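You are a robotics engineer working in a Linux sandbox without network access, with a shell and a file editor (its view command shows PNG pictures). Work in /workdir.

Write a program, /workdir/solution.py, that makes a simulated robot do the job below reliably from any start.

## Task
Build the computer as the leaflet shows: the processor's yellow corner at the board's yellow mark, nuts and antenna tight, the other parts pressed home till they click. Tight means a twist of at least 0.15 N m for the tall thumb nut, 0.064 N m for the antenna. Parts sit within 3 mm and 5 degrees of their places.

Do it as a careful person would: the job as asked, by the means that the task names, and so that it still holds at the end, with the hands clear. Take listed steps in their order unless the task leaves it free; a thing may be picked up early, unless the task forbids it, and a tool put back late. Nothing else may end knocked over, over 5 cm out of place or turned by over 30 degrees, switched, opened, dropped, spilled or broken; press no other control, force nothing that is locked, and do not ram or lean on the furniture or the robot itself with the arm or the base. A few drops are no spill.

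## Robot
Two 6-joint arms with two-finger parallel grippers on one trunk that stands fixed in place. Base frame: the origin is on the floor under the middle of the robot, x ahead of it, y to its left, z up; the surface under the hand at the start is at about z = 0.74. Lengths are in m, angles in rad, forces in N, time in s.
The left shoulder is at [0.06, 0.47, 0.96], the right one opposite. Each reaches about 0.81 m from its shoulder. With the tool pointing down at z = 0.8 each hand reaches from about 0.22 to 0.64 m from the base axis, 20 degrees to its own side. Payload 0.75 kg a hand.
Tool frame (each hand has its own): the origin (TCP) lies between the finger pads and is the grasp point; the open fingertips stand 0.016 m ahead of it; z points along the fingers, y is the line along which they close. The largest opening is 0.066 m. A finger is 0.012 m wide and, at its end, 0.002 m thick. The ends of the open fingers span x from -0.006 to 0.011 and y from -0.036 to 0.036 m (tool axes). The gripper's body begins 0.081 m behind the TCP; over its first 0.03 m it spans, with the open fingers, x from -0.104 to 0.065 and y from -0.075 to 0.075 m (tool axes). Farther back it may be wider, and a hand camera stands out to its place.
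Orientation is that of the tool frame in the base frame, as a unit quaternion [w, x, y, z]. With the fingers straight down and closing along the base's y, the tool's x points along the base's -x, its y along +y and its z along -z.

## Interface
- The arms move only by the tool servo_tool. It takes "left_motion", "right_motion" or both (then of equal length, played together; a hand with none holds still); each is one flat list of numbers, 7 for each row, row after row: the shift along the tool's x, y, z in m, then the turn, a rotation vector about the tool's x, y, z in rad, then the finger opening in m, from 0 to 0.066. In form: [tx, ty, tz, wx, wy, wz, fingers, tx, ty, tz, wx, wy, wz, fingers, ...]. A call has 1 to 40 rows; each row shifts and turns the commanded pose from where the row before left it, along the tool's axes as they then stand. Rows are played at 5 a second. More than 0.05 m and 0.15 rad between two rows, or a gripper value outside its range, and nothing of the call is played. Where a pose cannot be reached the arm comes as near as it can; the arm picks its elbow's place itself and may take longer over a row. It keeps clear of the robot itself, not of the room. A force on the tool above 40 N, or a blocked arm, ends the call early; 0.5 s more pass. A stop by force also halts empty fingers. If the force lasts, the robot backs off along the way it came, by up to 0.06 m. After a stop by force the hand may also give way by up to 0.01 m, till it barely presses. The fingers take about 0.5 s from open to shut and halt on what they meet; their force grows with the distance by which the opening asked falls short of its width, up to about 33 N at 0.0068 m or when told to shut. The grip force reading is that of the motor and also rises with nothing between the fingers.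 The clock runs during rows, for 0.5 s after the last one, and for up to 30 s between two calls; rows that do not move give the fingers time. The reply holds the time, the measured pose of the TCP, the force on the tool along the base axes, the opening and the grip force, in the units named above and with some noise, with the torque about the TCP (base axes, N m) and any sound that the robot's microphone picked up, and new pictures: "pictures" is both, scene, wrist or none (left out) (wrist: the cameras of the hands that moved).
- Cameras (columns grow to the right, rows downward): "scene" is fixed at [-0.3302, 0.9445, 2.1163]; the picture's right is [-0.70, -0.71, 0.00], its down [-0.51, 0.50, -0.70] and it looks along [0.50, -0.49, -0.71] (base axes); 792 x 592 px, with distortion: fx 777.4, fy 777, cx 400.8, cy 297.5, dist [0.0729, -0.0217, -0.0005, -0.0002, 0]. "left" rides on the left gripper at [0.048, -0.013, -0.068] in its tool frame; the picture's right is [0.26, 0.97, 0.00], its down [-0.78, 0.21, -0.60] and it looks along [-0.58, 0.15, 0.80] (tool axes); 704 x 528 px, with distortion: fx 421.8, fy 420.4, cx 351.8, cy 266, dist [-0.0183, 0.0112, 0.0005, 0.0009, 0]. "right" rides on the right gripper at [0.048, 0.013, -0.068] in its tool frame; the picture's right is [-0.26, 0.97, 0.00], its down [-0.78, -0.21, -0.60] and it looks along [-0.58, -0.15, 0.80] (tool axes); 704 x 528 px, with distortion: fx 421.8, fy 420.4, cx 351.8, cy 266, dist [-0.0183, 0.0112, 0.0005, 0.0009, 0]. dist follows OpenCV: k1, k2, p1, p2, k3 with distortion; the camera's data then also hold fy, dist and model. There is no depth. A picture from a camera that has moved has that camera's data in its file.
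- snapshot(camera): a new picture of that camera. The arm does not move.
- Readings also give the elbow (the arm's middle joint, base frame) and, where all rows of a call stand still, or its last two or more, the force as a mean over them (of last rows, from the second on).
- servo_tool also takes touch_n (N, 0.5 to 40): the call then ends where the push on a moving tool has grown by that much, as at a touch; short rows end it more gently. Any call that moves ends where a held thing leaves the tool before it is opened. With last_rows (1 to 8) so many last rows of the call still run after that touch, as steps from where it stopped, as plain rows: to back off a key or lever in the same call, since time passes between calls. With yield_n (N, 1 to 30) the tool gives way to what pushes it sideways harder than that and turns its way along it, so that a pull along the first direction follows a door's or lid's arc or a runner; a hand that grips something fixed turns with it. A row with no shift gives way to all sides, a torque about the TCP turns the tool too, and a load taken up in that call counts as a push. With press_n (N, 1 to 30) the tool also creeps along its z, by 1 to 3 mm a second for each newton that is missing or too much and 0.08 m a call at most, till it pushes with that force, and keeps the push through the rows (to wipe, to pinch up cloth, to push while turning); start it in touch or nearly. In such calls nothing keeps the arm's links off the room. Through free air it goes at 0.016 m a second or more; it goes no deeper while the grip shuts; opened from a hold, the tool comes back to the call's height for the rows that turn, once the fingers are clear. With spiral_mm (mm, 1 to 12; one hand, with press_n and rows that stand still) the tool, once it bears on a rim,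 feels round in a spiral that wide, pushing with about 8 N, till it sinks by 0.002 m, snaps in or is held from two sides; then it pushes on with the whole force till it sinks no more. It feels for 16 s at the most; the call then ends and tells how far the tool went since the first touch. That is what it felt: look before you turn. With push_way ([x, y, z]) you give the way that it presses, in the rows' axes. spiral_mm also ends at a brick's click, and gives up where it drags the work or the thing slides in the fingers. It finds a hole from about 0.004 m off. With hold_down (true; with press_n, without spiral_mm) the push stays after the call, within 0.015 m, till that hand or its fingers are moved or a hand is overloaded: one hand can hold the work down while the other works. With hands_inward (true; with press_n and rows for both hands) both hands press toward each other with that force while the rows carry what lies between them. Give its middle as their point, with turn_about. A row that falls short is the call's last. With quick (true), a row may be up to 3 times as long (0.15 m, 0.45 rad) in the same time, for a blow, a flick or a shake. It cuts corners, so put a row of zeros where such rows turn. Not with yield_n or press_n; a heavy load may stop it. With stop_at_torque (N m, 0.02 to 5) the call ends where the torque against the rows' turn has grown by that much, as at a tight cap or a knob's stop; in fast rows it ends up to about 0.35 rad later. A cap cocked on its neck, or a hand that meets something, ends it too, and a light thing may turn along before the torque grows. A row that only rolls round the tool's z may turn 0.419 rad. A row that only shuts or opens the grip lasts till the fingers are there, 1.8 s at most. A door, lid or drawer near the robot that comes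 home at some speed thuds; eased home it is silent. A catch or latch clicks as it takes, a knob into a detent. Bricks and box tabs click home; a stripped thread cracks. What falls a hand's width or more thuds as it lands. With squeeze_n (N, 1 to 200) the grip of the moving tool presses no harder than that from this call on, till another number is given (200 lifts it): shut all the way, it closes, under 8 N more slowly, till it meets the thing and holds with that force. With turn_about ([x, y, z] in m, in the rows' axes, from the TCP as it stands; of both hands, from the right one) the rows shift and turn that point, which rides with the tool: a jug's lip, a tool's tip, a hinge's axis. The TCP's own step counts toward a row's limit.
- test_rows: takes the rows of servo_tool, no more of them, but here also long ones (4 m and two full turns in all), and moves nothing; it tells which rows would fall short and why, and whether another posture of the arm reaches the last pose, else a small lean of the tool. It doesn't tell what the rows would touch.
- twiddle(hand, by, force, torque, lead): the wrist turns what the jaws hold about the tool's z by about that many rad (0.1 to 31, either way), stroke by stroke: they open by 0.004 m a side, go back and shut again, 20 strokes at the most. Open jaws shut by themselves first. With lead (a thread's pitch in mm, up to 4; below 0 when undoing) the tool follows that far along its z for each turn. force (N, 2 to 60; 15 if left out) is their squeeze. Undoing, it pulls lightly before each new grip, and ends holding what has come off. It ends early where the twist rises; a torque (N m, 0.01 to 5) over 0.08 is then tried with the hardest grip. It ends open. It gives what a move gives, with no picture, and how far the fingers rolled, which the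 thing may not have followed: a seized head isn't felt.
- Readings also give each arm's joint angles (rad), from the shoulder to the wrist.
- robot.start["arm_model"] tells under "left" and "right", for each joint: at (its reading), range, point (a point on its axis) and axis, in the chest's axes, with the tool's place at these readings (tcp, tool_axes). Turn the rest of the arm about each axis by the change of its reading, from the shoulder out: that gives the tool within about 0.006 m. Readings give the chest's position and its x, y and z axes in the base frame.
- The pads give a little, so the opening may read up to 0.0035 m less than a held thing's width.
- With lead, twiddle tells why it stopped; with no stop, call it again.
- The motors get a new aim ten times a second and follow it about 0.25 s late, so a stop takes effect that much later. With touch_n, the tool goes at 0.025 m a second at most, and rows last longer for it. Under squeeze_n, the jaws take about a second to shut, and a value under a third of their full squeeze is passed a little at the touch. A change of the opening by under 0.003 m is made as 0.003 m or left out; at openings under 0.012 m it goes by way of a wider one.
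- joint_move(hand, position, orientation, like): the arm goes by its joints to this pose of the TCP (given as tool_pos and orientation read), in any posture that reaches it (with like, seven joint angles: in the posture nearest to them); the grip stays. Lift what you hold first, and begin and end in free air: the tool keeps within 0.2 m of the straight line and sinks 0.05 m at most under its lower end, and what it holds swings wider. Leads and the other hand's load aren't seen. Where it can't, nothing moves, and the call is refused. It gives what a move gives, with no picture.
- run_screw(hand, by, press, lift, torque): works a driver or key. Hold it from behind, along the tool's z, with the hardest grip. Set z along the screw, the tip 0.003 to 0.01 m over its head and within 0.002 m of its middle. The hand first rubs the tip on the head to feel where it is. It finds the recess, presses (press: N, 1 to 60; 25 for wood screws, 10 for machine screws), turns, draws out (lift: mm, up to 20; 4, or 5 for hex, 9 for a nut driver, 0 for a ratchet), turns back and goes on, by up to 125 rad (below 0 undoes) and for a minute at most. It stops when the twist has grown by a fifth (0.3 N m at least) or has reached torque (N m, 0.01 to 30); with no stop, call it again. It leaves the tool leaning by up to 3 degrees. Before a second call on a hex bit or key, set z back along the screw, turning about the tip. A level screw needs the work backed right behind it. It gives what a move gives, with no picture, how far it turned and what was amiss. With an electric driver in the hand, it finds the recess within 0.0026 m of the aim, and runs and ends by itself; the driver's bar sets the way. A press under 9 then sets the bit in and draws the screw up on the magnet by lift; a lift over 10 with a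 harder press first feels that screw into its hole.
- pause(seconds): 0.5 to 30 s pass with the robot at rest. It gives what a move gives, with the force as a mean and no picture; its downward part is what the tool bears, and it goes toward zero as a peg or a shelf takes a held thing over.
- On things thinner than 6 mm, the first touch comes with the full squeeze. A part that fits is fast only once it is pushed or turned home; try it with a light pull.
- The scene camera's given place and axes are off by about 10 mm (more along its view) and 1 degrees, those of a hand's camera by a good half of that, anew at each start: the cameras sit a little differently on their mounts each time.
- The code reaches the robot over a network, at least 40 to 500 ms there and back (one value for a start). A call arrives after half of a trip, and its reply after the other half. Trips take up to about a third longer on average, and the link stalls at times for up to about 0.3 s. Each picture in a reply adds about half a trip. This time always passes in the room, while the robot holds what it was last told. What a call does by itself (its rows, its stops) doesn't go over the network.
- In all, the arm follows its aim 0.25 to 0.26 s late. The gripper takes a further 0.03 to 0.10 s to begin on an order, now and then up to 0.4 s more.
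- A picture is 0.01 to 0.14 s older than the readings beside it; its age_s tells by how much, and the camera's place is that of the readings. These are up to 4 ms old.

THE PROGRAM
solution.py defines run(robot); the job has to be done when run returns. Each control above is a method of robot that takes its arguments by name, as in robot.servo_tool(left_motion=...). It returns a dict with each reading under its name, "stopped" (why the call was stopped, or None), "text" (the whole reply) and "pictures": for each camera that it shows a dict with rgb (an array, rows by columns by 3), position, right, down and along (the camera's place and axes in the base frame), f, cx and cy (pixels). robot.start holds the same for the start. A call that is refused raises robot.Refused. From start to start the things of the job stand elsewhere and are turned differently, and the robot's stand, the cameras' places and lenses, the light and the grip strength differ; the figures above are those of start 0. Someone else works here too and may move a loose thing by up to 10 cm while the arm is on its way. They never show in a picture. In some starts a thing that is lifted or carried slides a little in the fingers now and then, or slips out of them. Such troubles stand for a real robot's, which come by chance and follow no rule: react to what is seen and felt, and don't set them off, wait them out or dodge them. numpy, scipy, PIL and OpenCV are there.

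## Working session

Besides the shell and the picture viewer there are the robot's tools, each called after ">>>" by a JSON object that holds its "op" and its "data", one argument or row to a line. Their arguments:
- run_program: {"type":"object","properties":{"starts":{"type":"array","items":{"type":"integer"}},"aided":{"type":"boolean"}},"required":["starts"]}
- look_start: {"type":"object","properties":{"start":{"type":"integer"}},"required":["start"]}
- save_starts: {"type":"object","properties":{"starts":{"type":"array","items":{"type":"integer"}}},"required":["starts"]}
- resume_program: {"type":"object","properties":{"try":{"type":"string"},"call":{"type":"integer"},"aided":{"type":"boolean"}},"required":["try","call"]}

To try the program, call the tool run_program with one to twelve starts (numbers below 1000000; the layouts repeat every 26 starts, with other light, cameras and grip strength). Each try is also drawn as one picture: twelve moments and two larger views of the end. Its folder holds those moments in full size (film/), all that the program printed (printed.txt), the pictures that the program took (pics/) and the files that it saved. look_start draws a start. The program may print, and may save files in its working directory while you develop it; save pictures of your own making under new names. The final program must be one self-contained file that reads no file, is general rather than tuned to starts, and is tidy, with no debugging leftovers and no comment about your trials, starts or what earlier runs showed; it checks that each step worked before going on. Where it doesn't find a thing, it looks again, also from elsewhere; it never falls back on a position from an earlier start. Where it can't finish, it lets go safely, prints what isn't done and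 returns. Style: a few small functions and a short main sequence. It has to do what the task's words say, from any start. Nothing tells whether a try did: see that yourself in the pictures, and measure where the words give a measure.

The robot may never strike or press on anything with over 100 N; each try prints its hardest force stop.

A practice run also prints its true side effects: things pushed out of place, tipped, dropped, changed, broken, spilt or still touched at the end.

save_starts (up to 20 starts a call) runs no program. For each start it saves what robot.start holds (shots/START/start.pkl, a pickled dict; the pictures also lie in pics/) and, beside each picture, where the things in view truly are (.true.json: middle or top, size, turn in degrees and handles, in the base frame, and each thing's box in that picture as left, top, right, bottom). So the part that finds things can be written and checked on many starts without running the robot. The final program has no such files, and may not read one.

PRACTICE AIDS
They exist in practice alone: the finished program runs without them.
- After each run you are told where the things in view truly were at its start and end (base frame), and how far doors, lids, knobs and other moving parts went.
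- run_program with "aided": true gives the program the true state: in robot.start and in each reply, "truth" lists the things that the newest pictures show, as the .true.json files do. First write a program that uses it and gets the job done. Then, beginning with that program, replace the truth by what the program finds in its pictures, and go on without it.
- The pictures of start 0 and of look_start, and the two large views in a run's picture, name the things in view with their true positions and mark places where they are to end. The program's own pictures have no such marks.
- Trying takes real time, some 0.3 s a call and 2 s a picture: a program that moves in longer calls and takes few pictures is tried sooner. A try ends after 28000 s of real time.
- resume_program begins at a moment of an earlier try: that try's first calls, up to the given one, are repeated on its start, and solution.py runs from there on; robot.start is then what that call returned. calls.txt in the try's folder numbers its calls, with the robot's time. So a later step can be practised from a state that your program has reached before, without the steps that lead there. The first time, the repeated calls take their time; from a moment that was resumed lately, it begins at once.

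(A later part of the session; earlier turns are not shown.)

```bash
cd /workdir && cat src/k_* src/l_*; cat dev/debug.py dev/xa.py dev/xb.py dev/xc.py
```

```text
# ---------------------------------------------------------------- putting parts in

PITCH, FRICTION = 1 * MM, 0.06


def over(part, height):
    """The tool's pose with the part that far over its seat."""
    return up(part.world.board.pose() @ part.seat, height) @ inv(part.local)


def offset(part):
    return inv(part.world.board.pose() @ part.seat) @ part.pose()


def inspect(part):
    """Looks at a part and the board with both hands' cameras; gives the part's height over its seat."""
    desk = part.world
    before = offset(part)
    views = desk.views(*[arm for arm in (desk.other(part.arm), part.arm) if arm is part.arm or norm((arm.pose() - part.pose())[:3, 3]) < 0.3])
    if not desk.fit(desk.board, *views):
        raise Lost(desk.board)
    share = desk.fit(part, *views)
    DEBUG_SEEN(part, part.seat, before, share)
    if not share:
        raise Failed("I have lost sight of the " + part.name)
    return offset(part)[2, 3]


def askew(part):
    return norm(offset(part)[:2, 3]) > 3 * MM or offset(part)[2, 2] < np.cos(7 * DEG)


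def inside(part):
    """Tells whether a part that was set down has gone below the rim of its seat."""
    height, aside = inspect(part), norm(offset(part)[:2, 3])
    if part.depth > 4 * MM:
        return height < part.depth - 1.5 * MM and not askew(part)
    return height < part.depth - 1.2 * MM and not askew(part) or part.clicks and aside < 0.8 * MM or part.world.clicked


def enter(part, attempt):
    """Lines the held part up with its seat and lowers it in; where it lands on the rim, feels for the way in."""
    arm, foot = part.arm, part.local[:3, 3]
    arm.glide(over(part, part.depth + 0.004), 0.006)
    for height in (2.5 * MM, 1.5 * MM):
        inspect(part)
        arm.steer(over(part, part.depth + height), foot, 0.35 * MM, 0.8 * MM)
    arm.bear(over(part, max(0, part.depth - 5 * MM)), 3, foot)
    if inside(part):
        return True
    if norm(offset(part)[:2, 3]) > 2 * MM or part is part.world.chip or not attempt and not part.clicks:
        return False
    arm.feel_about(2 + attempt / 3)
    return inside(part)


def press(part):
    """Pushes a part down its seat, and harder and harder till it clicks; tells whether it is home."""
    arm, foot = part.arm, part.local[:3, 3]
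    for _ in range(6):
        if offset(part)[2, 3] > 7 * MM:
            arm.bear(over(part, offset(part)[2, 3] - 5 * MM), 4, foot)
            inspect(part)
    for force in (5, 11, 17, 22, 27, 32) if part.clicks else [5]:
        if not part.world.clicked:
            arm.bear(over(part, 0), force, foot)
            st("press %d" % force, arm)
    return part.world.clicked if part.clicks else inspect(part) < 1.5 * MM


def regrip(part):
    """Opens, winds the wrist back and grips a screwed part again, round its axis."""
    arm, top = part.arm, part.pose() @ shift(z=part.height + TIP[2]) @ pointing(0)

    def centre(within):
        arm.steer(top @ turn(Z, yaw_of(inv(top) @ arm.pose())) @ shift(-MM), TIP * Z, within, 1.6 * within)

    arm.bear(arm.pose())
    arm.fingers(part.width + 0.01)
    centre(2.5 * MM)
    arm.roll(-2.7, rest=1)
    centre(0.6 * MM)
    arm.fingers(0)


def tighten(part):
    """Turns on in small steps; tells whether the wrist felt more than the twist that is needed."""
    arm, felt = part.arm, [0.0, 0.0]
    while len(felt) < 12 and sorted(felt)[-2] < 1.2 * part.twist + FRICTION and arm.gap > part.width - 3 * MM:
        reply = arm.roll(arm.q[5] + arm.lag[5] + 0.45 * part.twist, rest=3, touching=True)
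        felt.append(-links(arm.shoulder, arm.q)[0][:3, 2] @ reply[arm.name + "_torque"])
    DEBUG_SAY("twists", np.round(felt, 2), arm.gap)
    return sorted(felt)[-2] > part.twist + FRICTION


def screw(part):
    """Runs a part down its thread, stroke by stroke and slowly toward the end, until the wrist feels the twist that it needs."""
    arm, height, stalled, limit = part.arm, offset(part)[2, 3], False, max(0.7 * part.twist, 0.07)
    park(arm.world.other(arm))
    for _ in range(20):
        part.put(arm.world.board, up(part.seat, height), spread(0.5, 0.5))
        regrip(part)
        start, reply = arm.q[5], arm.roll(2.7, 0.145 if stalled or height < 2 * MM else 0.4, stop_at_torque=limit, rest=1)
        height = max(0.0, height - (arm.q[5] - start) / (2 * np.pi) * PITCH)
        DEBUG_SAY("stroke", arm.q[5] - start, height, arm.gap, true_of(arm.world, part)[:1])
        tight = reply["stopped"] and stalled and arm.q[5] - start < 2 and (limit > part.twist or tighten(part))
        if arm.gap < part.width - 4 * MM:
            raise Failed("the fingers have slipped off the " + part.name)
        if tight:
            return part.put(arm.world.board, part.seat, spread(0.5, 0.5))
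        stalled = bool(reply["stopped"])
    raise Failed("the " + part.name + " does not get tight")


def let_go(part, onto):
    arm = part.arm
    arm.bear(arm.pose())
    hang(part, onto, spread(0.7, 1))
    arm.fingers(min(OPEN, part.width + 0.012))
    arm.glide(up(arm.pose(), part.summit() - apply(arm.pose(), TIP)[2] + 0.02))


def put_back(part):
    """Sets a held part down where it came from."""
    arm, desk, (parent, local) = part.arm, part.world, part.origin
    travel(arm, up(parent.pose() @ local @ inv(part.local), 0.04))
    if parent is not desk.top:
        desk.fit(parent, *desk.views(arm))
    place = parent.pose() @ local @ inv(part.local)
    arm.steer(up(place, 0.025), part.local[:3, 3])
    arm.bear(place, 2, part.local[:3, 3])
    if (arm.pose() - place)[2, 3] > 4 * MM:
        arm.feel_about(3)
    let_go(part, parent)


def mount(part):
    """Carries the held part to its seat and, with the other hand's camera watching, puts it in."""
    arm, desk = part.arm, part.world
    part.mounts += 1
    travel(arm, over(part, part.depth + 0.025))
    watch(desk.other(arm), part, up(desk.board.pose() @ part.seat, part.depth), 5 * (part.mounts - 1))
    inspect(part)
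    desk.clicked = False
    if not any(enter(part, attempt) and (part.twist or press(part)) for attempt in range(5)):
        raise Failed("the " + part.name + " does not go in")


def check(part):
    """Looks whether a part has stayed in its seat after the fingers let go."""
    part.done = False
    if inspect(part) > 2.6 * MM or askew(part):
        raise Failed("the " + part.name + " does not sit right")
    part.done = True


# ---------------------------------------------------------------- the job

def fetch(part):
    """Takes a part up; one that is already on its thread is only reached for."""
    bring_near(part)
    found = plan(part)
    if not found:
        raise Lost(part.root(), "I cannot reach the ")
    grip, part.seat = found
    DEBUG_SAY("plan", show(grip @ turn(Y, np.pi)), yaw_of(part.seat) / DEG, *[part.arm.angles(T @ grip).round(2) for T in (part.pose(), part.world.board.pose() @ part.seat)])
    if part.twist and part.parent is part.world.board:
        return reach_for(part, grip, opening(part.width))
    part.origin = part.parent, part.local
    pick(part, grip)
    DEBUG_KEEP(part.world, "picked", part)


def install(part):
    """Takes a part to its seat and fastens it; if it has twice failed to go in, it is put back and gripped anew."""
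    if not part.done:
        park(part.world.other(part.arm))
        if part.parent is part.arm and part.mounts == 2:
            put_back(part)
        if part.parent is not part.arm:
            fetch(part)
        if part.parent is part.arm:
            mount(part)
        if part.twist:
            screw(part)
        part.done = True
        let_go(part, part.world.board)
    if not part.twist:
        check(part)
    DEBUG_KEEP(part.world, "placed", part)


def withdraw(arm):
    """Stops pushing, opens an empty hand and lifts the hand a little."""
    arm.bear(arm.pose())
    if len(arm.family()) == 1 and arm.gap > EMPTY:
        arm.fingers(min(OPEN, arm.gap + 0.014))
    arm.play(arm.rows_to([raised(arm, arm.q, min(arm.pose()[2, 3] + 0.05, 1.0))], 0.008))


def persist(desk, step, *arguments):
    """Does a step; after a mishap, gets the hands clear, looks again and starts the step anew."""
    mishap = None
    for _ in range(6):
        try:
            for arm in desk.arms if mishap else ():
                withdraw(arm)
            if isinstance(mishap, Lost):
                find_again(mishap.thing)
            return step(*arguments)
        except Failed as error:
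            DEBUG_TELL("mishap", error)
            DEBUG_KEEP(desk, "mishap")
            mishap = error
    raise mishap


def hands_off(desk):
    """Sets a part that is still held down where it came from, and takes the hands out of the way."""
    for arm in desk.arms:
        withdraw(arm)
    for part in desk.held():
        park(desk.other(part.arm))
        put_back(part)
    for arm in desk.arms:
        park(arm)


def build(desk):
    for part in desk.parts:
        DEBUG_SAY("=====", part.name)
        persist(desk, install, part)


def run(robot):
    desk = Desk(robot)
    try:
        for arm in desk.arms:
            persist(desk, calibrate, arm)
        persist(desk, survey, desk)
        DEBUG_KEEP(desk, "surveyed")
        persist(desk, draw_board, desk)
        DEBUG_KEEP(desk, "drawn")
        build(desk)
    except (Failed, Hopeless) as error:
        tell("Stopped:", error)
    try:
        persist(desk, hands_off, desk)
    except (Failed, Hopeless) as error:
        tell("The hands are not clear:", error)
    left = [part.name for part in desk.parts if not part.done]
    tell("Not done: " + ", ".join(left) if left else "The computer is built.")
import pickle, time, traceback
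np.set_printoptions(precision=3, suppress=True, linewidth=200)
def F(x): return x
import builtins
def print(*a):
    with open('say.txt','a') as f: builtins.print(*a,file=f)
def tell(*a): print(*a);builtins.print(*a)
class DBG: calls=0; log=[]; fits=[]; steer=False; fit=True; t0=time.process_time(); shots=0; clock=0; say=True; truth={}
def DEBUG_SAY(*a):
    if DBG.say: print('   .',*[round(float(x),4) if isinstance(x,(float,np.floating)) else x for x in a])
def DEBUG_STEER(arm,e):
    if DBG.steer: print('   steer',(e[:3]*1e3).round(1),(e[3:]/DEG).round(1),((arm.q-getattr(arm,'q0',arm.q))*1e3).round(),(arm.lag*1e3).round());arm.q0=arm.q
def DEBUG_CALL(desk,name,args,reply):
    DBG.calls+=1;DBG.clock=reply.get('clock');DBG.shots+=len(reply.get('pictures') or {})
    known=('clock','left_','right_','left joints','right joints','chest')
    extra=[l for l in reply['text'].split('\n') if l and not l.startswith(known)]
    DBG.truth.update({(x['name'],tuple(x['centre'])):(DBG.calls,x) for x in things(reply)});extra=[l for l in extra if not l.startswith(('truth','stops so far')) and l!='heard: fake click' and l!=reply['stopped']]
    if extra or reply['stopped']: print('  !',DBG.calls,name,{k:v for k,v in args.items() if 'motion' not in k},reply['stopped'],extra)
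    DBG.log.append(dict(n=DBG.calls,name=name,args=args,r={k:v for k,v in reply.items() if k!='pictures'},q=[a.q for a in desk.arms],lag=[a.lag for a in desk.arms],err=[a.errors for a in desk.arms]))
def DEBUG(view,scene,body,share,count,u):
    if not hasattr(view,'n'): view.n=DBG.calls
    if DBG.fit: print('   .','fit',view.n,view.camera.name,body.name,round(share,2),count,'u',round(norm(u),1),(twist_of(inv(body.pose())@scene[0][1])/np.repeat([MM,DEG],3)).round(1))
    DBG.fits.append(dict(n=view.n,cam=view.camera.name,name=body.name,T=view.T,B=scene[0][1],share=share,count=count))
    if getattr(DBG,'draw',True):
        im=np.clip(view.rgb[...,::-1],0,255).astype(np.uint8).copy();e=Edges(view,scene,5,1500)
        if e.count:
            px,_=e.flow(view,inv(view.T)@scene[0][1]);d,g=e.match(view,px,2.5)
            for p,dd,gg in zip(px,d,g): cv2.circle(im,tuple(int(v) for v in np.round(p*16)),12,(0,255,255) if gg>.4 and abs(dd)<.8 else (255,0,255) if gg>.4 else (0,0,255),-1,cv2.LINE_AA,4)
        cv2.putText(im,f'{view.n} {view.camera.name} {body.name} {share:.2f} {count}',(4,520),0,.6,(0,255,0),2)
        cv2.imwrite(f'f{view.n:04d}_{len(DBG.fits):03d}_{body.name.replace(" ","_")}.jpg',im,[1,88])
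def dump(): pickle.dump(dict(log=DBG.log,fits=DBG.fits),open('log.pkl','wb'));tell('calls',DBG.calls,'pictures',DBG.shots,'clock',DBG.clock,'cpu',round(time.process_time()-DBG.t0))
def keep(desk,tag=''):
    B=desk.bodies;plain=lambda v:v is None or isinstance(v,(int,float,bool,np.ndarray,np.floating))
    skip=('section','depth','height','width','turns','sign','lie','twist','clicks')
    st=dict(start=DBG.start,calls=DBG.calls,cov=desk.cov,gains={B.index(k):v for k,v in desk.gains.items()},
      bodies=[(b.parent and B.index(b.parent),{k:v for k,v in vars(b).items() if plain(v) and k not in skip and k not in('parent','shape')}) for b in B])
    for b,(p,d) in zip(B,st['bodies']):
        if getattr(b,'origin',None): d['origin']=(B.index(b.origin[0]),b.origin[1])
    pickle.dump(st,open(f'k{DBG.calls}.pkl','wb'));print('== kept',DBG.calls,tag,'t',DBG.clock)
def restore(robot):
    import base64,zlib,types
    now=np.abs([np.array(robot.start[a+'_joint angles'])[[0,1,3,4,5,6]] for a in ('left','right')])
    st=min([pickle.loads(zlib.decompress(base64.b85decode(x))) for x in STATE],key=lambda st:norm(now-np.abs([d['q'] for p,d in st['bodies'] if 'q' in d])))
    DBG.start=st['start'];DBG.calls=st['calls']+(st['calls']==62)
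    desk=Desk(types.SimpleNamespace(start=st['start']));desk.robot=robot;B=desk.bodies;desk.cov=np.pad(st['cov'],(0,len(desk.cov)-len(st['cov'])));desk.gains={B[k]:v for k,v in st['gains'].items()}
    for b,(p,d) in zip(B,st['bodies']): b.parent=None if p is None else B[p];vars(b).update(d)
    for b in desk.parts:
        if b.origin is not None: b.origin=(B[b.origin[0]],b.origin[1]) if isinstance(b.origin,tuple) else (desk.top,b.origin)
    for a in desk.arms: a.shape=Shape(hand(a.gap));desk.lenses[a.camera]=View({**st['start']['pictures'][a.name],'rgb':np.zeros((528,704,3))},np.eye(4))
    return desk
def begin(robot):
    DBG.start={**{k:v for k,v in robot.start.items() if k!='truth'},'pictures':{c:{k:v for k,v in p.items() if k!='rgb'} for c,p in robot.start['pictures'].items()}}
def show(T): return (twist_of(T)/np.repeat([MM,DEG],3)).round(1)
def st(tag,arm): print(tag,'#',DBG.calls,'p',(arm.pose()[:3,3]*1e3).round(1),'lag',(arm.lag*1e3).round(),'F',arm.force,'gap',round(arm.gap*1e3,1))
def DEBUG_SNAP(r): DBG.calls+=1;return r
def things(r):
    t=r.get('truth') or [];return t['things'] if isinstance(t,dict) else t
def true_of(desk,part):
    c=apply(part.pose(),(part.shape.low+part.shape.high)/2);g=[x for n,x in DBG.truth.values() if part.name.split()[-1] in x['name'] and n>=DBG.calls-1]
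    if not g: return '',''
    x=min(g,key=lambda x:norm(c-x['centre']));return 'true z %.0f'%(x['foot_top_z'][0]*1e3-740),((c-x['centre'])*1e3).round(1),x['tilt']
def DEBUG_SEEN(part,seat,before,shares): print('  >',DBG.calls,show(before),show(offset(part)),np.round(shares,2),'F',part.arm.force,*true_of(part.world,part))
def DEBUG_KEEP(desk,tag,part=None):
    if part and tag=='placed' and getattr(part,'told',0): return
    if part and tag=='placed': part.told=1
    keep(desk,tag+' '+(part.name if part else ''))
def census(desk,truth):
    out=[]
    for p in desk.parts:
        if not p.known(): out.append(p.name[:4]+':?');continue
        c=apply(p.pose(),(p.shape.low+p.shape.high)/2);x=min([x for x in truth if p.name in x['name']] or truth,key=lambda x:norm(c-x['centre']))
        out.append('%.0f/%.0f'%(norm((c-x['centre'])[:2])*1e3,wrap(yaw_of(p.pose())-(x['yaw']+90)*DEG,2*np.pi/(p.turns or 360))/DEG))
    return ' '.join(out)
def DEBUG_TELL(*a): tell(DBG.calls,*a)
def build(desk):
    for part in desk.parts:
        DEBUG_SAY("=====", part.name)
        try: persist(desk, install, part)
        except (Failed, Hopeless) as e:
            tell('SKIP',part.name,e)
            if part in desk.parts[:2]: raise
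            persist(desk,hands_off,desk)
def run(robot):
    desk=restore(robot)
    build(desk)
    for arm in desk.arms: park(arm)
def run(robot):
    desk=restore(robot)
    part=[p for p in desk.parts if not p.done][0]
    try: persist(desk,install,part)
    except (Failed,Hopeless) as e: tell('stop',e)
    persist(desk,hands_off,desk)
```

```bash
cd /workdir && ls runs | tail -14; for s in 262 269 265; do echo "--- $s"; cat runs/058_start$s/printed.txt | cut -c1-200 | head -40; done; cat dev/say.sh dev/ims.py dev/make.py dev/final.py
```

```text
057_start253
057_start256
058_start223
058_start261
058_start262
058_start265
058_start266
058_start269
058_start271
058_start272
058_start274
058_start277
058_start279
058_start281
--- 262
136 mishap I have lost the cooler
905 mishap the fingers have missed the sound card
923 mishap the fingers have missed the sound card
942 mishap the fingers have missed the sound card
960 mishap the fingers have missed the sound card
984 mishap the right arm does not get through
992 mishap the right arm does not get through
SKIP graphics card the right arm does not get through
1017 mishap I have lost the card rack
SKIP sound card I cannot find the card rack
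Not done: graphics card, sound card
calls 1079 pictures 236 clock 2020.5 cpu 100
--- 269
916 mishap the fingers have missed the sound card
935 mishap the fingers have missed the sound card
953 mishap the fingers have missed the sound card
971 mishap the fingers have missed the sound card
990 mishap the fingers have missed the sound card
1004 mishap the fingers have missed the sound card
SKIP sound card the fingers have missed the sound card
Not done: sound card
calls 1018 pictures 223 clock 1917.3 cpu 85
--- 265
295 mishap I have lost the thumb nut
SKIP thumb nut I cannot find the thumb nut
Not done: thumb nut
calls 1012 pictures 273 clock 1994.9 cpu 132
# say.sh RUN START FROM TO [width] : the log between two calls
d=$(ls -d /workdir/runs/$(printf %03d $((10#$1)))_start${2}* | head -1)
awk -v a=${3:-0} -v b=${4:-99999} '{ if ($2=="fit") n=$3; else if ($1==">"||$1=="!") n=$2; else if ($2=="#") n=$3; else if ($3=="#") n=$4; else if ($2=="kept") n=$3; if (n+0>=a && n+0<=b) print }' $d/say.txt | cut -c1-${5:-170}
"ims.py run n1 n2 ... : tiles the last fit overlay of each call"
import sys,glob,cv2,numpy as np
d=glob.glob('/workdir/runs/%03d_start%s'%(int(sys.argv[1].split(':')[0]),(sys.argv[1]+':*').split(':')[1]))[0];ims=[]
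for a in sys.argv[2:]:
    n,*w=a.split(':');f=sorted(glob.glob(f'{d}/f{int(n):04d}_*{w[0] if w else ""}*.jpg'));ims.append(cv2.imread(f[-1]))
c=min(len(ims),2 if len(ims)==4 else 3);H=max(i.shape[0] for i in ims);W=max(i.shape[1] for i in ims);S=np.zeros((H*((len(ims)+c-1)//c),W*c,3),np.uint8)
for k,i in enumerate(ims): S[k//c*H:k//c*H+i.shape[0],k%c*W:k%c*W+i.shape[1]]=i
cv2.imwrite('/workdir/dev/s.png',S if c<3 else cv2.resize(S,None,fx=.66,fy=.66,interpolation=cv2.INTER_AREA))
"make.py [experiment.py ...] [state.pkl ...]: writes solution.py from src, the debug hooks and an experiment"
import sys,os,base64,zlib
src=''.join(open('/workdir/src/'+f).read() for f in sorted(os.listdir('/workdir/src')) if f.endswith('.py'))
a=src.index('# ----')
src=src[:a]+open('/workdir/dev/debug.py').read()+src[a:]+'\nSTATE=[]\n'
for f in sys.argv[1:]: src+='\nSTATE+=[%r]\n'%base64.b85encode(zlib.compress(open(f,'rb').read())) if f.endswith('.pkl') else '\n'+open(f).read()
src+='''
_run=run
def run(robot):
    try:
        if not STATE: begin(robot)
        _run(robot)
    except Exception: print(traceback.format_exc());tell(traceback.format_exc()[-300:])
    finally: dump()
'''
open('/workdir/solution.py','w').write(src)
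"final.py [out]: writes the program without the debug hooks"
import os,re,sys
src=''.join(open('/workdir/src/'+f).read() for f in sorted(os.listdir('/workdir/src')) if f.endswith('.py'))
src=src.replace('DEBUG_TELL("mishap", error)','print("Trying again:", error)')
out=[l for l in src.split('\n') if not re.match(r'\s*(DEBUG\w*\(|st\(|before = offset\(part\)$)',l)]
src=re.sub(r'\btell\(','print(','\n'.join(out))
assert 'DEBUG' not in src
compile(src,'solution.py','exec')
open(sys.argv[1] if sys.argv[1:] else '/workdir/solution.py','w').write(src)
```

```bash
cd /workdir && bash dev/say.sh 58 262 880 1030 220 | head -150
```

```text
  ! 883 servo_tool {'stop_at_torque': 0.07} stopped in row 22 (right hand): the torque grew by the amount asked; the commanded pose is now the measured one []
   . stroke 2.941 0.0 0.0129 ('true z 21',)
  ! 892 servo_tool {'stop_at_torque': 0.07} stopped in row 3 (right hand): the torque grew by the amount asked; the commanded pose is now the measured one []
   . stroke 0.057 0.0 0.0126 ('true z 21',)
== kept 895 placed antenna t 1665.5
   . ===== graphics card
   . move card rack 1.8098 [ -0.  -47.7  51.5  23.5 -23.5  87.8] -10.0 [-39.3  -7.6   0.    0.    0.  -18. ]
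   . right travel [ 0.644 -0.314  0.867] spare 0.007 4
   . fit 897 right card rack 0.69 900 u 1.4 [ 0.4  1.1 -1.8 -0.1  0.   0.1]
   . fit 897 right sound card 0.85 103 u 0.9 [-0.3  0.  -0.   0.2 -0.1 -0.5]
   . fit 899 right card rack 0.62 900 u 2.9 [0.4 0.4 0.5 0.  0.  0.4]
   . fit 899 right card rack 0.61 900 u 2.0 [ 0.5  0.4  0.5  0.  -0.   0.4]
   . fit 899 right sound card 0.93 137 u 0.4 [-0.1  0.   0.1  0.   0.2  0.2]
   . at grip [ 0.3  0.3  0.3  0.3 -0.   0.3]
shut # 905 p [ 643.3 -312.6  794.3] lag [-2.  4. -2. -6.  3. 23.] F [-9.6 -1.8  3.7] gap 1.4
905 mishap the fingers have missed the sound card
== kept 905 mishap  t 1683.7
   . move card rack 1.8386 [ -0.  -47.7  51.5  23.5 -23.5  87.8] -10.0 [-39.3  -7.6   0.    0.    0.  -18. ]
   . right travel [ 0.644 -0.314  0.867] spare 0.0032 1
   . fit 913 right card rack 0.15 900 u 1.1 [-0.4  0.5 -0.   0.   0.  -0.1]
   . fit 913 right card rack 0.65 900 u 1.7 [ 4.6 -3.6 -0.4 -0.   0.1 -6.6]
   . fit 913 right sound card 0.68 127 u 1.8 [ 0.1  0.1  0.1 -0.2  0.3 -1.2]
   . fit 915 right card rack 0.71 900 u 0.8 [-0.   0.1  0.2  0.  -0.   0.1]
   . fit 915 right sound card 0.94 125 u 0.5 [ 0.  -0.1 -0.2  0.2 -0.1  0.1]
   . at grip [ 0.6  0.1  0.4 -0.1  0.1  0.2]
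shut # 923 p [ 642.5 -312.2  794.8] lag [-1.  5. -2.  0.  0. 12.] F [-3.1 -0.5  2.1] gap 1.0
923 mishap the fingers have missed the sound card
== kept 923 mishap  t 1709.8
   . move card rack 1.6658 [ -0.  -46.2  51.6  19.6 -19.6  88.4] -10.0 [-39.3  -7.6   0.    0.    0.  -18. ]
   . right travel [ 0.644 -0.311  0.867] spare 0.0048 1
   . fit 931 right card rack 0.12 900 u 1.7 [-0.8 -0.5 -0.8 -0.   0.1 -0. ]
   . fit 931 right card rack 0.67 900 u 2.1 [ 5.4 -6.3  0.1  0.   0.  -8.6]
   . fit 931 right sound card 0.68 122 u 0.6 [ 0.1  0.1  0.1  0.  -0.4  0.3]
   . fit 933 right card rack 0.69 900 u 1.6 [ 0.  -0.2  0.4  0.   0.  -0.1]
   . fit 933 right sound card 0.93 137 u 0.5 [-0.2  0.  -0.1 -0.3  0.2 -0. ]
   . at grip [ 1.3  0.2  0.7 -0.1  0.1  0.1]
shut # 942 p [ 641.9 -310.9  794.6] lag [-1.  5. -0.  4. -2. -3.] F [-12.7  -2.5   2.2] gap 1.0
942 mishap the fingers have missed the sound card
== kept 942 mishap  t 1737.1
   . move card rack 1.4981 [ -0.  -46.9  51.6  19.6 -19.6  88.4] 0.0 [-39.3  -7.6   0.    0.    0.  -18. ]
   . right travel [ 0.643 -0.312  0.867] spare 0.0043 1
   . fit 950 right card rack 0.1 900 u 0.8 [-0.4 -0.1 -0.3 -0.   0.  -0. ]
   . fit 950 right card rack 0.74 900 u 2.3 [ 5.8 -5.3 -0.5 -0.1  0.1 -9.4]
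   . fit 950 right sound card 0.67 175 u 0.4 [-0.1 -0.2  0.3 -0.1 -0.1 -0. ]
   . fit 952 right card rack 0.66 824 u 1.6 [ 0.4  0.4  0.3  0.   0.  -0. ]
   . fit 952 right sound card 0.68 146 u 0.4 [ 0.2  0.   0.1 -0.1 -0.1 -0.1]
   . at grip [ 0.8  0.1  1.4 -0.1  0.   0.1]
shut # 960 p [ 643.  -309.4  795.1] lag [ -1. -25.   1.   6.  -1.   0.] F [ 5.5  1.4 -0.3] gap 1.0
960 mishap the fingers have missed the sound card
== kept 960 mishap  t 1763.5
   . plan [-12.5 -13.4  58.2  46.7 -46.7  80.9] 0.0 [ 0.03  1.06  1.05  1.35  0.81 -1.82] [ 0.95  0.88  1.37  1.69  0.56 -2.03]
   . right travel [ 0.704 -0.311  0.862] spare 0.0078 3
   . fit 968 right card rack 0.66 326 u 1.6 [-0.6  0.7  1.   0.1 -0.   0.2]
   . fit 968 right graphics card 0.65 326 u 0.4 [-0.1  0.   0.1  0.2  0.1  0.1]
   . fit 970 right card rack 0.58 759 u 2.7 [ 0.9 -0.7 -0.6 -0.1  0.  -0.1]
   . fit 970 right card rack 0.53 826 u 1.8 [ 1.3 -0.9 -0.4 -0.1  0.1  0.4]
   . fit 970 right graphics card 0.61 655 u 0.9 [-0.3  0.1 -0.1 -0.5  0.4 -0.4]
   . at grip [-0.5 -0.6  0.3 -0.1  0.  -0.1]
shut # 976 p [ 705.2 -311.4  803.4] lag [ 0.  5.  2. -1.  1. 11.] F [-16.   -0.5   5.3] gap 26.9
shut # 977 p [ 705.3 -311.4  803.3] lag [ 0.  4.  3. -1.  0.  9.] F [-15.1  -0.2   5.1] gap 26.9
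haul # 978 p [ 702.5 -312.   803.9] lag [  0. -40.  -7.  -8.   7.  18.] F [ 22.5   0.3 -12.1] gap 26.9
haul # 979 p [ 702.8 -311.8  805.6] lag [ -0. -52. -13.  -2.  10.  14.] F [-3.   0.3 -9.2] gap 26.9
haul # 980 p [ 704.4 -310.9  811.8] lag [ -2. -57. -15.  -6.  10.  21.] F [  7.3   0.8 -12.1] gap 26.9
  ! 981 servo_tool {} stopped in row 4 (right hand): the force on the tool passed its limit at 40 N (the readings are from after the stop); the commanded pose is now the measured one []
== kept 981 picked graphics card t 1795.9
   . right travel [0.348 0.109 0.85 ] spare 0.0043 5
  ! 982 servo_tool {} stopped in row 8 (right hand): the arm was blocked; the commanded pose is now the measured one []
   . right travel [0.348 0.109 0.85 ] spare 0.0011 4
  ! 983 servo_tool {} stopped in row 11 (right hand): the force on the tool passed its limit at 40 N (the readings are from after the stop); the commanded pose is now the measured one []
   . right travel [0.348 0.109 0.85 ] spare 0.0017 4
  ! 984 servo_tool {} stopped in row 19 (right hand): the arm was blocked; the commanded pose is now the measured one []
984 mishap the right arm does not get through
== kept 984 mishap  t 1805.7
   . right travel [0.348 0.109 0.85 ] spare 0.0007 4
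  ! 990 servo_tool {} stopped in row 3 (right hand): the force on the tool passed its limit at 40 N (the readings are from after the stop); the commanded pose is now the measured one []
   . right travel [0.348 0.109 0.85 ] spare 0.0017 5
  ! 991 servo_tool {} stopped in row 14 (right hand): the arm was blocked; the commanded pose is now the measured one []
   . right travel [0.348 0.109 0.85 ] spare -0.0004 16
  ! 992 servo_tool {} stopped in row 10 (right hand): the force on the tool passed its limit at 40 N (the readings are from after the stop); the commanded pose is now the measured one []
992 mishap the right arm does not get through
== kept 992 mishap  t 1821.8
SKIP graphics card the right arm does not get through
   . right travel [ 0.705 -0.311  0.843] spare 0.0018 3
  ! 998 servo_tool {} stopped in row 6 (right hand): the force on the tool passed its limit at 40 N (the readings are from after the stop); the commanded pose is now the measured one []
   . right travel [ 0.705 -0.311  0.843] spare 0.0057 3
   . fit 1000 right card rack 0.11 78 u 0.1 [ 0.   0.1  0.1  0.  -0.   0. ]
   . fit 1000 right card rack 0.02 78 u 1.1 [10.5 -0.7 -0.1 -0.   0.  -1.6]
  ! 1007 servo_tool {'press_n': 9, 'spiral_mm': 3, 'push_way': [0.8746747657145229, 0.012234738659833261, 0.48455584341969266]} None ['the right tool went since the first touch: [-0.0017, -0.0017, -0.002]']
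   . right travel [ 0.3  -0.46  1.02] spare 0.0011 1
   . ===== sound card
   . plan [ -0.   -7.1  51.3  27.4 -27.4  86.9] 0.0 [ 0.19  0.96  1.04  0.6   0.78 -1.09] [ 1.11  0.9   1.1   0.46  0.65 -0.75]
   . right travel [ 0.667 -0.278  0.882] spare 0.007 1
   . fit 1015 right card rack 0.3 900 u 0.6 [-0.1 -0.4  0.1 -0.   0.   0. ]
   . fit 1015 right card rack 0.45 900 u 1.2 [ 1.5  2.5 -0.6 -0.2  0.1  2. ]
   . fit 1015 right sound card 0.0 101 u 0.0 [0. 0. 0. 0. 0. 0.]
   . fit 1015 right sound card 0.09 126 u 2.3 [-3.5 -0.   0.  -0.  -7.2  0.6]
   . fit 1017 right card rack 0.2 713 u 0.9 [-0.1 -0.2 -0.1  0.   0.   0.1]
   . fit 1017 right card rack 0.14 794 u 2.1 [ 2.7  0.8  0.6 -0.  -0.   5.1]
   . fit 1017 right sound card 0.01 149 u 0.1 [ 0. -0. -0.  0.  0. -0.]
   . fit 1017 right sound card 0.06 148 u 2.0 [-3.  -0.3 -0.4  0.3 -6.2  0.4]
1017 mishap I have lost the card rack
== kept 1017 mishap  t 1883.4
   . right travel [ 0.599 -0.347  0.992] spare 0.007 1
   . fit 1025 right board 0.0 0 u 0.0 [0. 0. 0. 0. 0. 0.]
   . fit 1025 right processor stand 0.0 0 u 0.0 [0. 0. 0. 0. 0. 0.]
   . fit 1025 right memory rack 0.0 0 u 0.0 [0. 0. 0. 0. 0. 0.]
   . fit 1025 right drive rack 0.45 15 u 0.6 [ 0.4 -1.   0.2 -0.   0.   0.1]
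   . fit 1025 right holder 0.0 0 u 0.0 [0. 0. 0. 0. 0. 0.]
   . fit 1025 right card rack 0.12 843 u 1.5 [-0.8 -0.6  0.1  0.  -0.  11.6]
   . recognise card rack True table 0.1207 0.5859 [ 0.671 -0.291] -45
   . fit 1025 right card rack 0.1 885 u 1.7 [-1.7 -9.8  0.2 -0.   0.  -9.6]
   . recognise card rack True table 0.1019 0.5831 [ 0.687 -0.307] 105
   . fit 1025 right card rack 0.09 433 u 1.5 [ 6.7  8.   0.4  0.1 -0.   5.9]
   . recognise card rack True table 0.0943 0.5526 [ 0.766 -0.307] -90
   . fit 1025 right card rack 0.09 900 u 2.1 [-17.6   1.   -0.1  -0.    0.   -2. ]
   . recognise card rack True table 0.0855 0.5487 [ 0.719 -0.244] 105
   . right travel [ 0.539 -0.28   1.002] spare 0.007 1
   . fit 1027 right board 0.65 124 u 1.5 [-2.2 -1.7 -1.2 -0.1  0.2 -0. ]
   . fit 1027 right processor stand 0.0 0 u 0.0 [0. 0. 0. 0. 0. 0.]
   . fit 1027 right memory rack 0.0 0 u 0.0 [0. 0. 0. 0. 0. 0.]
   . fit 1027 right drive rack 0.77 106 u 3.1 [-1.6 -2.1  0.3 -0.   0.2  0.2]
   . fit 1027 right holder 0.0 0 u 0.0 [0. 0. 0. 0. 0. 0.]
   . fit 1027 right card rack 0.15 453 u 1.0 [ 7.  -2.4 -0.  -0.   0.  -2.1]
   . recognise card rack True table 0.1494 0.6683 [ 0.671 -0.26 ] -90
   . fit 1027 right card rack 0.37 743 u 0.8 [-1.4  4.4  0.2  0.  -0.  -4. ]
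   . recognise card rack True table 0.3681 0.6494 [ 0.671 -0.276] -30
   . fit 1027 right card rack 0.09 527 u 1.7 [ 7.3 -2.7  0.   0.   0.  11.3]
   . recognise card rack True table 0.0859 0.5893 [ 0.734 -0.229] -90
   . fit 1027 right card rack 0.08 517 u 1.1 [-5.5 -4.7  0.  -0.  -0.   4.5]
   . recognise card rack True table 0.0759 0.5877 [ 0.687 -0.291] 90
   . right travel [ 0.655 -0.388  0.992] spare 0.007 1
   . fit 1029 right board 0.0 0 u 0.0 [0. 0. 0. 0. 0. 0.]
   . fit 1029 right processor stand 0.0 0 u 0.0 [0. 0. 0. 0. 0. 0.]
   . fit 1029 right memory rack 0.0 0 u 0.0 [0. 0. 0. 0. 0. 0.]
   . fit 1029 right drive rack 0.0 0 u 0.0 [0. 0. 0. 0. 0. 0.]
   . fit 1029 right holder 0.0 0 u 0.0 [0. 0. 0. 0. 0. 0.]
   . fit 1029 right card rack 0.13 900 u 1.0 [ 6.  -5.3  0.1  0.   0.  -1.3]
   . recognise card rack True table 0.1287 0.6458 [ 0.75  -0.323] -45
   . fit 1029 right card rack 0.13 593 u 2.3 [-15.4  -5.6   0.2  -0.    0.    8.3]
   . recognise card rack True table 0.129 0.6432 [ 0.75  -0.339] 120
   . fit 1029 right card rack 0.2 479 u 4.3 [  0.7 -22.2   0.1  -0.    0.   26.1]
   . recognise card rack True table 0.197 0.6049 [ 0.687 -0.323] 120
   . fit 1029 right card rack 0.15 788 u 2.1 [-11.7   7.6  -0.    0.    0.    9.1]
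   . recognise card rack True table 0.1468 0.5663 [ 0.687 -0.386] 45
   . right travel [ 0.365 -0.341  1.002] spare 0.007 1
```

```bash
cd /workdir && bash dev/say.sh 58 265 270 350 220 | head -150
```

```text
  ! 270 servo_tool {'stop_at_torque': 0.105} stopped in row 3 (left hand): the torque grew by the amount asked; the commanded pose is now the measured one []
   . stroke 0.097 0.0004 0.0193 ('true z 33',)
   . twists [0.   0.   0.06 0.11 0.12 0.14 0.19 0.24 0.25] 0.0193
== kept 280 placed thumb nut t 530.0
   . ===== thumb nut
   . plan [-0.9  0.  44.6  0.  -5.   0. ] -60.0 [-0.08  0.7   1.46 -0.04  0.93 -0.07] [-0.94  0.67  1.38 -0.06  1.03  0.13]
   . left travel [0.565 0.425 0.827] spare 0.007 2
   . fit 282 left thumb nut 0.8 203 u 0.6 [-0.5 -0.4  1.  -0.1  0.   1.8]
   . fit 284 left thumb nut 0.79 225 u 1.3 [-0.4 -0.3 -0.3  0.  -0.   1. ]
   . at grip [-0.1 -0.   0.7 -0.  -0.5 -0.1]
shut # 289 p [564.2 424.3 783. ] lag [-0.  5.  0.  3.  2. -2.] F [7.9 0.6 6. ] gap 19.3
shut # 290 p [564.2 424.4 783.1] lag [-1.  5. -1.  3.  3. -2.] F [ 8.  -0.1  7.6] gap 19.3
haul # 291 p [562.  424.4 790.5] lag [ -1. -33.  -5.   3.   1.   3.] F [ 7.7 -0.8 -5.5] gap 19.3
haul # 292 p [563.2 424.1 795.5] lag [ -1. -31.  -7.   4.  -1.   5.] F [ 4.7  0.3 -5.6] gap 19.3
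haul # 293 p [563.1 423.8 805.5] lag [  2. -31. -14.   2.   7.   8.] F [ 2.3  0.3 -6.2] gap 19.3
haul # 294 p [563.4 423.7 818.9] lag [  5. -29. -17.  -2.   8.  10.] F [-2.  -0.3 -7. ] gap 19.3
== kept 294 picked thumb nut t 552.4
   . left travel [0.356 0.049 0.851] spare 0.0033 3
  ! 295 servo_tool {} stopped in row 11 (left hand): the held thing left the tool; the commanded pose is now the measured one ['heard: thud']
295 mishap I have lost the thumb nut
== kept 295 mishap  t 555.9
   . left travel [0.377 0.204 1.001] spare 0.007 1
   . fit 305 left board 0.87 900 u 2.3 [-0.2  1.8 -0.3  0.   0.1  0.7]
   . fit 305 left processor stand 0.99 45 u 3.3 [ 2.6 -2.8  0.8  0.  -0.1 -0.5]
   . fit 305 left memory rack 0.86 900 u 1.5 [ 0.3 -0.6 -0.6 -0.1  0.  -0.1]
   . fit 305 left drive rack 0.92 216 u 0.9 [ 0.8 -0.2  0.1 -0.  -0.   0.1]
   . fit 305 left holder 0.95 196 u 0.3 [ 0.1 -0.1 -0.   0.   0.  -0. ]
   . fit 305 left card rack 0.0 0 u 0.0 [0. 0. 0. 0. 0. 0.]
   . fit 305 left fan 0.0 0 u 0.0 [0. 0. 0. 0. 0. 0.]
   . fit 305 left heat sink 0.78 59 u 0.3 [-0.2 -0.   0.  -0.  -0.   0. ]
   . fit 305 left thumb nut 0.0 0 u 0.0 [0. 0. 0. 0. 0. 0.]
   . recognise thumb nut True table 0.0 0.62 [0.566 0.425] 0
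   . fit 305 left thumb nut 0.21 102 u 2.9 [ -3.6   2.6  -1.6 -10.5  -6.4  -0. ]
   . recognise thumb nut True board 0.2097 0.62 [-0.046  0.   ] -60
   . fit 305 left thumb nut 0.32 67 u 1.5 [-7.1 -6.3 -4.4  1.6 -5.9  0.1]
   . recognise thumb nut True board 0.3248 0.62 [0.04  0.084] -43
   . left travel [0.299 0.256 1.001] spare 0.007 1
   . fit 307 left board 0.82 900 u 0.9 [ 0.  -0.3  0.4 -0.   0.  -0. ]
   . fit 307 left processor stand 0.0 0 u 0.0 [0. 0. 0. 0. 0. 0.]
   . fit 307 left memory rack 0.89 798 u 1.0 [ 0.5  0.   0.1  0.  -0.  -0. ]
   . fit 307 left drive rack 0.93 133 u 0.3 [-0.  -0.1  0.   0.  -0.   0. ]
   . fit 307 left holder 0.82 191 u 0.3 [-0.2 -0.   0.  -0.  -0.   0. ]
   . fit 307 left card rack 0.0 0 u 0.0 [0. 0. 0. 0. 0. 0.]
   . fit 307 left fan 0.61 43 u 0.5 [ 0.  -0.3  0.1 -0.  -0.  -0. ]
   . fit 307 left heat sink 0.56 58 u 0.2 [-0.1 -0.  -0.   0.  -0.   0. ]
   . fit 307 left thumb nut 0.0 0 u 0.7 [-0.7 -0.2 -0.8 -1.  -3.1 -0. ]
   . recognise thumb nut True table 0.0 0.62 [0.566 0.425] 0
   . fit 307 left thumb nut 0.41 82 u 0.4 [ 0.3  0.7  0.   0.7  1.3 -0. ]
   . recognise thumb nut True board 0.4051 0.62 [-0.046  0.   ] -60
   . fit 307 left thumb nut 0.0 0 u 0.0 [0. 0. 0. 0. 0. 0.]
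   . recognise thumb nut True board 0.0 0.62 [0.04  0.084] -43
   . fit 307 left thumb nut 0.23 44 u 2.6 [-16.8  12.2  -0.   -0.    0.   -0.1]
   . recognise thumb nut True table 0.2274 0.5222 [0.724 0.372] 0
   . fit 307 left thumb nut 0.07 85 u 1.2 [-9.  -3.8  0.   0.   0.  -0.1]
   . recognise thumb nut True table 0.0729 0.5015 [0.2  0.04] 0
   . fit 307 left thumb nut 0.15 76 u 1.4 [-11.   -2.8   0.    0.    0.   -0.1]
   . recognise thumb nut True table 0.1522 0.5014 [0.2   0.068] 0
   . fit 307 left thumb nut 0.26 128 u 1.0 [ 8.2 -0.3  0.  -0.  -0.  -1.7]
   . recognise thumb nut False table 0.2591 0.6594 [0.764 0.384] 60
   . fit 307 left thumb nut 0.26 102 u 0.8 [ 4.   4.7 -0.  -0.  -0.   0.3]
   . recognise thumb nut False table 0.2641 0.6545 [0.764 0.384] -150
   . left travel [0.436 0.154 1.001] spare 0.007 1
   . fit 309 left board 0.85 900 u 0.8 [-0.3  0.4 -0.2  0.   0.   0. ]
   . fit 309 left processor stand 0.98 64 u 0.8 [-0.3 -0.5 -0.1 -0.   0.  -0.1]
   . fit 309 left memory rack 0.93 346 u 1.7 [-0.7 -0.2 -0.2 -0.   0.  -0. ]
   . fit 309 left drive rack 0.98 226 u 0.5 [-0.1  0.  -0.1  0.  -0.   0. ]
   . fit 309 left holder 0.95 115 u 0.2 [ 0.1 -0.  -0.  -0.  -0.  -0. ]
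   . fit 309 left card rack 0.89 125 u 0.6 [-0.4  0.  -0.   0.  -0.  -0. ]
   . fit 309 left fan 0.0 0 u 0.0 [0. 0. 0. 0. 0. 0.]
   . fit 309 left heat sink 0.58 10 u 0.1 [ 0.1 -0.   0.  -0.   0.  -0. ]
   . fit 309 left thumb nut 0.0 0 u 0.0 [0. 0. 0. 0. 0. 0.]
   . recognise thumb nut True table 0.0 0.62 [0.566 0.425] 0
   . fit 309 left thumb nut 0.0 0 u 3.9 [-2.  -7.1  1.8 14.5  2.7  0.1]
   . recognise thumb nut True board 0.0 0.62 [-0.046  0.   ] -60
   . fit 309 left thumb nut 0.16 123 u 2.6 [-7.5 15.1  3.1 -9.8 -6.  -0.4]
   . recognise thumb nut True board 0.1552 0.62 [0.04  0.084] -43
   . fit 309 left thumb nut 0.25 98 u 2.1 [-13.9   5.4  -0.   -0.    0.    8.5]
   . recognise thumb nut False table 0.2524 0.6438 [ 0.564 -0.184] -75
   . left travel [0.365 0.348 1.001] spare 0.007 1
   . fit 311 left board 0.84 900 u 1.4 [ 1.  -0.3  0.5 -0.  -0.1  0.1]
   . fit 311 left processor stand 0.0 0 u 0.0 [0. 0. 0. 0. 0. 0.]
   . fit 311 left memory rack 0.83 625 u 1.3 [ 0.4  0.5 -0.1  0.  -0.   0.1]
   . fit 311 left drive rack 0.0 0 u 0.0 [0. 0. 0. 0. 0. 0.]
   . fit 311 left holder 0.0 0 u 0.0 [0. 0. 0. 0. 0. 0.]
   . fit 311 left card rack 0.93 42 u 0.3 [ 0.1 -0.1  0.1 -0.  -0.  -0. ]
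   . fit 311 left fan 0.0 0 u 0.0 [0. 0. 0. 0. 0. 0.]
   . fit 311 left heat sink 0.0 0 u 0.0 [0. 0. 0. 0. 0. 0.]
   . fit 311 left thumb nut 0.01 80 u 0.2 [ 0.3 -0.1  0.2  0.1  0.6 -0. ]
   . recognise thumb nut True table 0.012 0.62 [0.566 0.425] 0
   . fit 311 left thumb nut 0.0 2 u 0.0 [0. 0. 0. 0. 0. 0.]
   . recognise thumb nut True board 0.0 0.62 [-0.046  0.   ] -60
   . fit 311 left thumb nut 0.45 75 u 3.0 [-10.4  16.7  -7.7 -10.5  -4.5   0.1]
   . recognise thumb nut True board 0.4513 0.62 [0.04  0.084] -43
   . fit 311 left thumb nut 0.28 98 u 1.4 [-3.8  4.6 -0.  -0.   0.   9.5]
   . recognise thumb nut False table 0.2825 0.6735 [0.604 0.068] -60
   . left travel [0.589 0.336 1.001] spare 0.007 1
   . fit 313 left board 0.0 0 u 0.0 [0. 0. 0. 0. 0. 0.]
   . fit 313 left processor stand 1.0 69 u 1.0 [-0.7  0.4 -0.2  0.   0.1  0. ]
   . fit 313 left memory rack 0.0 0 u 0.1 [-0.1  0.  -0.   0.   0.   0. ]
   . fit 313 left drive rack 0.0 0 u 0.0 [0. 0. 0. 0. 0. 0.]
   . fit 313 left holder 0.0 0 u 0.0 [0. 0. 0. 0. 0. 0.]
   . fit 313 left card rack 0.0 0 u 0.0 [0. 0. 0. 0. 0. 0.]
   . fit 313 left fan 0.7 118 u 1.0 [-0.6 -0.1 -0.5  0.   0.   0.1]
   . fit 313 left heat sink 0.0 0 u 0.0 [0. 0. 0. 0. 0. 0.]
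   . fit 313 left thumb nut 0.0 14 u 0.0 [-0. -0. -0.  0. -0.  0.]
   . recognise thumb nut True table 0.0 0.62 [0.566 0.425] 0
   . fit 313 left thumb nut 0.0 0 u 0.0 [0. 0. 0. 0. 0. 0.]
   . recognise thumb nut True board 0.0 0.62 [-0.046  0.   ] -60
   . fit 313 left thumb nut 0.0 0 u 0.0 [0. 0. 0. 0. 0. 0.]
   . recognise thumb nut True board 0.0 0.62 [0.04  0.084] -43
   . left travel [0.483 0.488 1.001] spare 0.007 1
   . fit 315 left board 0.0 0 u 0.0 [0. 0. 0. 0. 0. 0.]
   . fit 315 left processor stand 1.0 60 u 0.2 [-0.2  0.  -0.1 -0.   0.   0. ]
   . fit 315 left memory rack 0.96 184 u 1.2 [-0.4  0.5 -0.2  0.   0.   0. ]
   . fit 315 left drive rack 0.0 0 u 0.0 [0. 0. 0. 0. 0. 0.]
   . fit 315 left holder 0.0 0 u 0.0 [0. 0. 0. 0. 0. 0.]
   . fit 315 left card rack 0.0 0 u 0.0 [0. 0. 0. 0. 0. 0.]
   . fit 315 left fan 0.94 64 u 0.2 [ 0.  -0.1 -0.   0.   0.   0. ]
   . fit 315 left heat sink 0.0 0 u 0.0 [0. 0. 0. 0. 0. 0.]
   . fit 315 left thumb nut 0.01 80 u 0.1 [ 0.1  0.1  0.  -0.2  0.1  0. ]
   . recognise thumb nut True table 0.0062 0.62 [0.566 0.425] 0
   . fit 315 left thumb nut 0.0 0 u 0.0 [0. 0. 0. 0. 0. 0.]
   . recognise thumb nut True board 0.0 0.62 [-0.046  0.   ] -60
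   . fit 315 left thumb nut 0.0 0 u 0.0 [0. 0. 0. 0. 0. 0.]
   . recognise thumb nut True board 0.0 0.62 [0.04  0.084] -43
   . fit 315 left thumb nut 0.38 96 u 2.0 [ 7.5  6.7  0.   0.  -0.  12.3]
   . recognise thumb nut False table 0.3776 0.6822 [0.84  0.324] -30
   . left travel [0.292 0.229 1.001] spare 0.007 1
   . fit 317 left board 0.8 900 u 1.2 [-0.4 -0.4  0.5 -0.  -0.  -0.1]
   . fit 317 left processor stand 1.0 24 u 0.8 [ 0.5 -0.   0.3  0.  -0.  -0. ]
   . fit 317 left memory rack 0.87 861 u 0.9 [ 0.3 -0.4  0.   0.  -0.  -0.1]
   . fit 317 left drive rack 0.66 41 u 0.4 [ 0.3  0.1  0.  -0.   0.   0. ]
   . fit 317 left holder 0.78 195 u 0.2 [-0.1 -0.  -0.   0.  -0.   0. ]
   . fit 317 left card rack 0.0 0 u 0.0 [0. 0. 0. 0. 0. 0.]
   . fit 317 left fan 0.0 0 u 0.0 [0. 0. 0. 0. 0. 0.]
   . fit 317 left heat sink 0.5 58 u 0.0 [-0.  0. -0.  0. -0.  0.]
   . fit 317 left thumb nut 0.0 0 u 0.0 [0. 0. 0. 0. 0. 0.]
   . recognise thumb nut True table 0.0 0.62 [0.566 0.425] 0
   . fit 317 left thumb nut 0.23 56 u 0.8 [ 0.8  0.8  1.  -0.   3.   0.1]
   . recognise thumb nut True board 0.2297 0.62 [-0.046  0.   ] -60
   . fit 317 left thumb nut 0.0 0 u 0.0 [0. 0. 0. 0. 0. 0.]
   . recognise thumb nut True board 0.0 0.62 [0.04  0.084] -43
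   . fit 317 left thumb nut 0.15 120 u 0.5 [-2.9  2.2 -0.   0.   0.   2.3]
   . recognise thumb nut False table 0.1507 0.6229 [0.768 0.324] 30
   . left travel [0.34  0.163 0.931] spare 0.007 1
   . fit 319 left board 0.85 900 u 1.1 [ 0.7 -0.4  0.4 -0.  -0.   0.1]
   . fit 319 left processor stand 0.0 0 u 0.0 [0. 0. 0. 0. 0. 0.]
   . fit 319 left memory rack 0.98 826 u 1.5 [ 0.1 -0.5 -0.3 -0.   0.  -0. ]
   . fit 319 left drive rack 0.0 0 u 0.0 [0. 0. 0. 0. 0. 0.]
   . fit 319 left holder 0.0 0 u 0.0 [0. 0. 0. 0. 0. 0.]
```

```bash
cd /workdir && python3 dev/ims.py 58:265 305:board 307:board 309:board 319:board && python3 -c "
import cv2;i=cv2.imread('dev/s.png');cv2.imwrite('dev/s.png',cv2.resize(i,None,fx=.98,fy=.98))"; ls runs/058_start277/film runs/058_start277 | head -40
```

```text
runs/058_start277:
calls.txt
f0000_001_left.jpg
f0004_002_left.jpg
f0005_003_right.jpg
f0009_004_right.jpg
f0012_005_board.jpg
f0014_006_board.jpg
f0016_007_board.jpg
f0018_008_board.jpg
f0020_009_board.jpg
f0020_010_memory_rack.jpg
f0020_011_memory_rack.jpg
f0020_012_memory_rack.jpg
f0020_013_memory_rack.jpg
f0020_014_cooler.jpg
f0020_015_cooler.jpg
f0020_016_cooler.jpg
f0020_017_cooler.jpg
f0020_018_fan.jpg
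f0020_019_fan.jpg
f0020_020_processor_stand.jpg
f0020_021_processor_stand.jpg
f0020_022_processor_stand.jpg
f0020_023_processor_stand.jpg
f0020_024_processor_stand.jpg
f0020_025_thumb_nut.jpg
f0020_026_thumb_nut.jpg
f0020_027_thumb_nut.jpg
f0020_028_thumb_nut.jpg
f0020_029_thumb_nut.jpg
f0020_030_thumb_nut.jpg
f0020_031_thumb_nut.jpg
f0020_032_thumb_nut.jpg
f0022_033_board.jpg
f0022_034_processor_stand.jpg
f0022_035_cooler.jpg
f0022_036_thumb_nut.jpg
f0022_037_fan.jpg
f0022_038_thumb_nut.jpg
```

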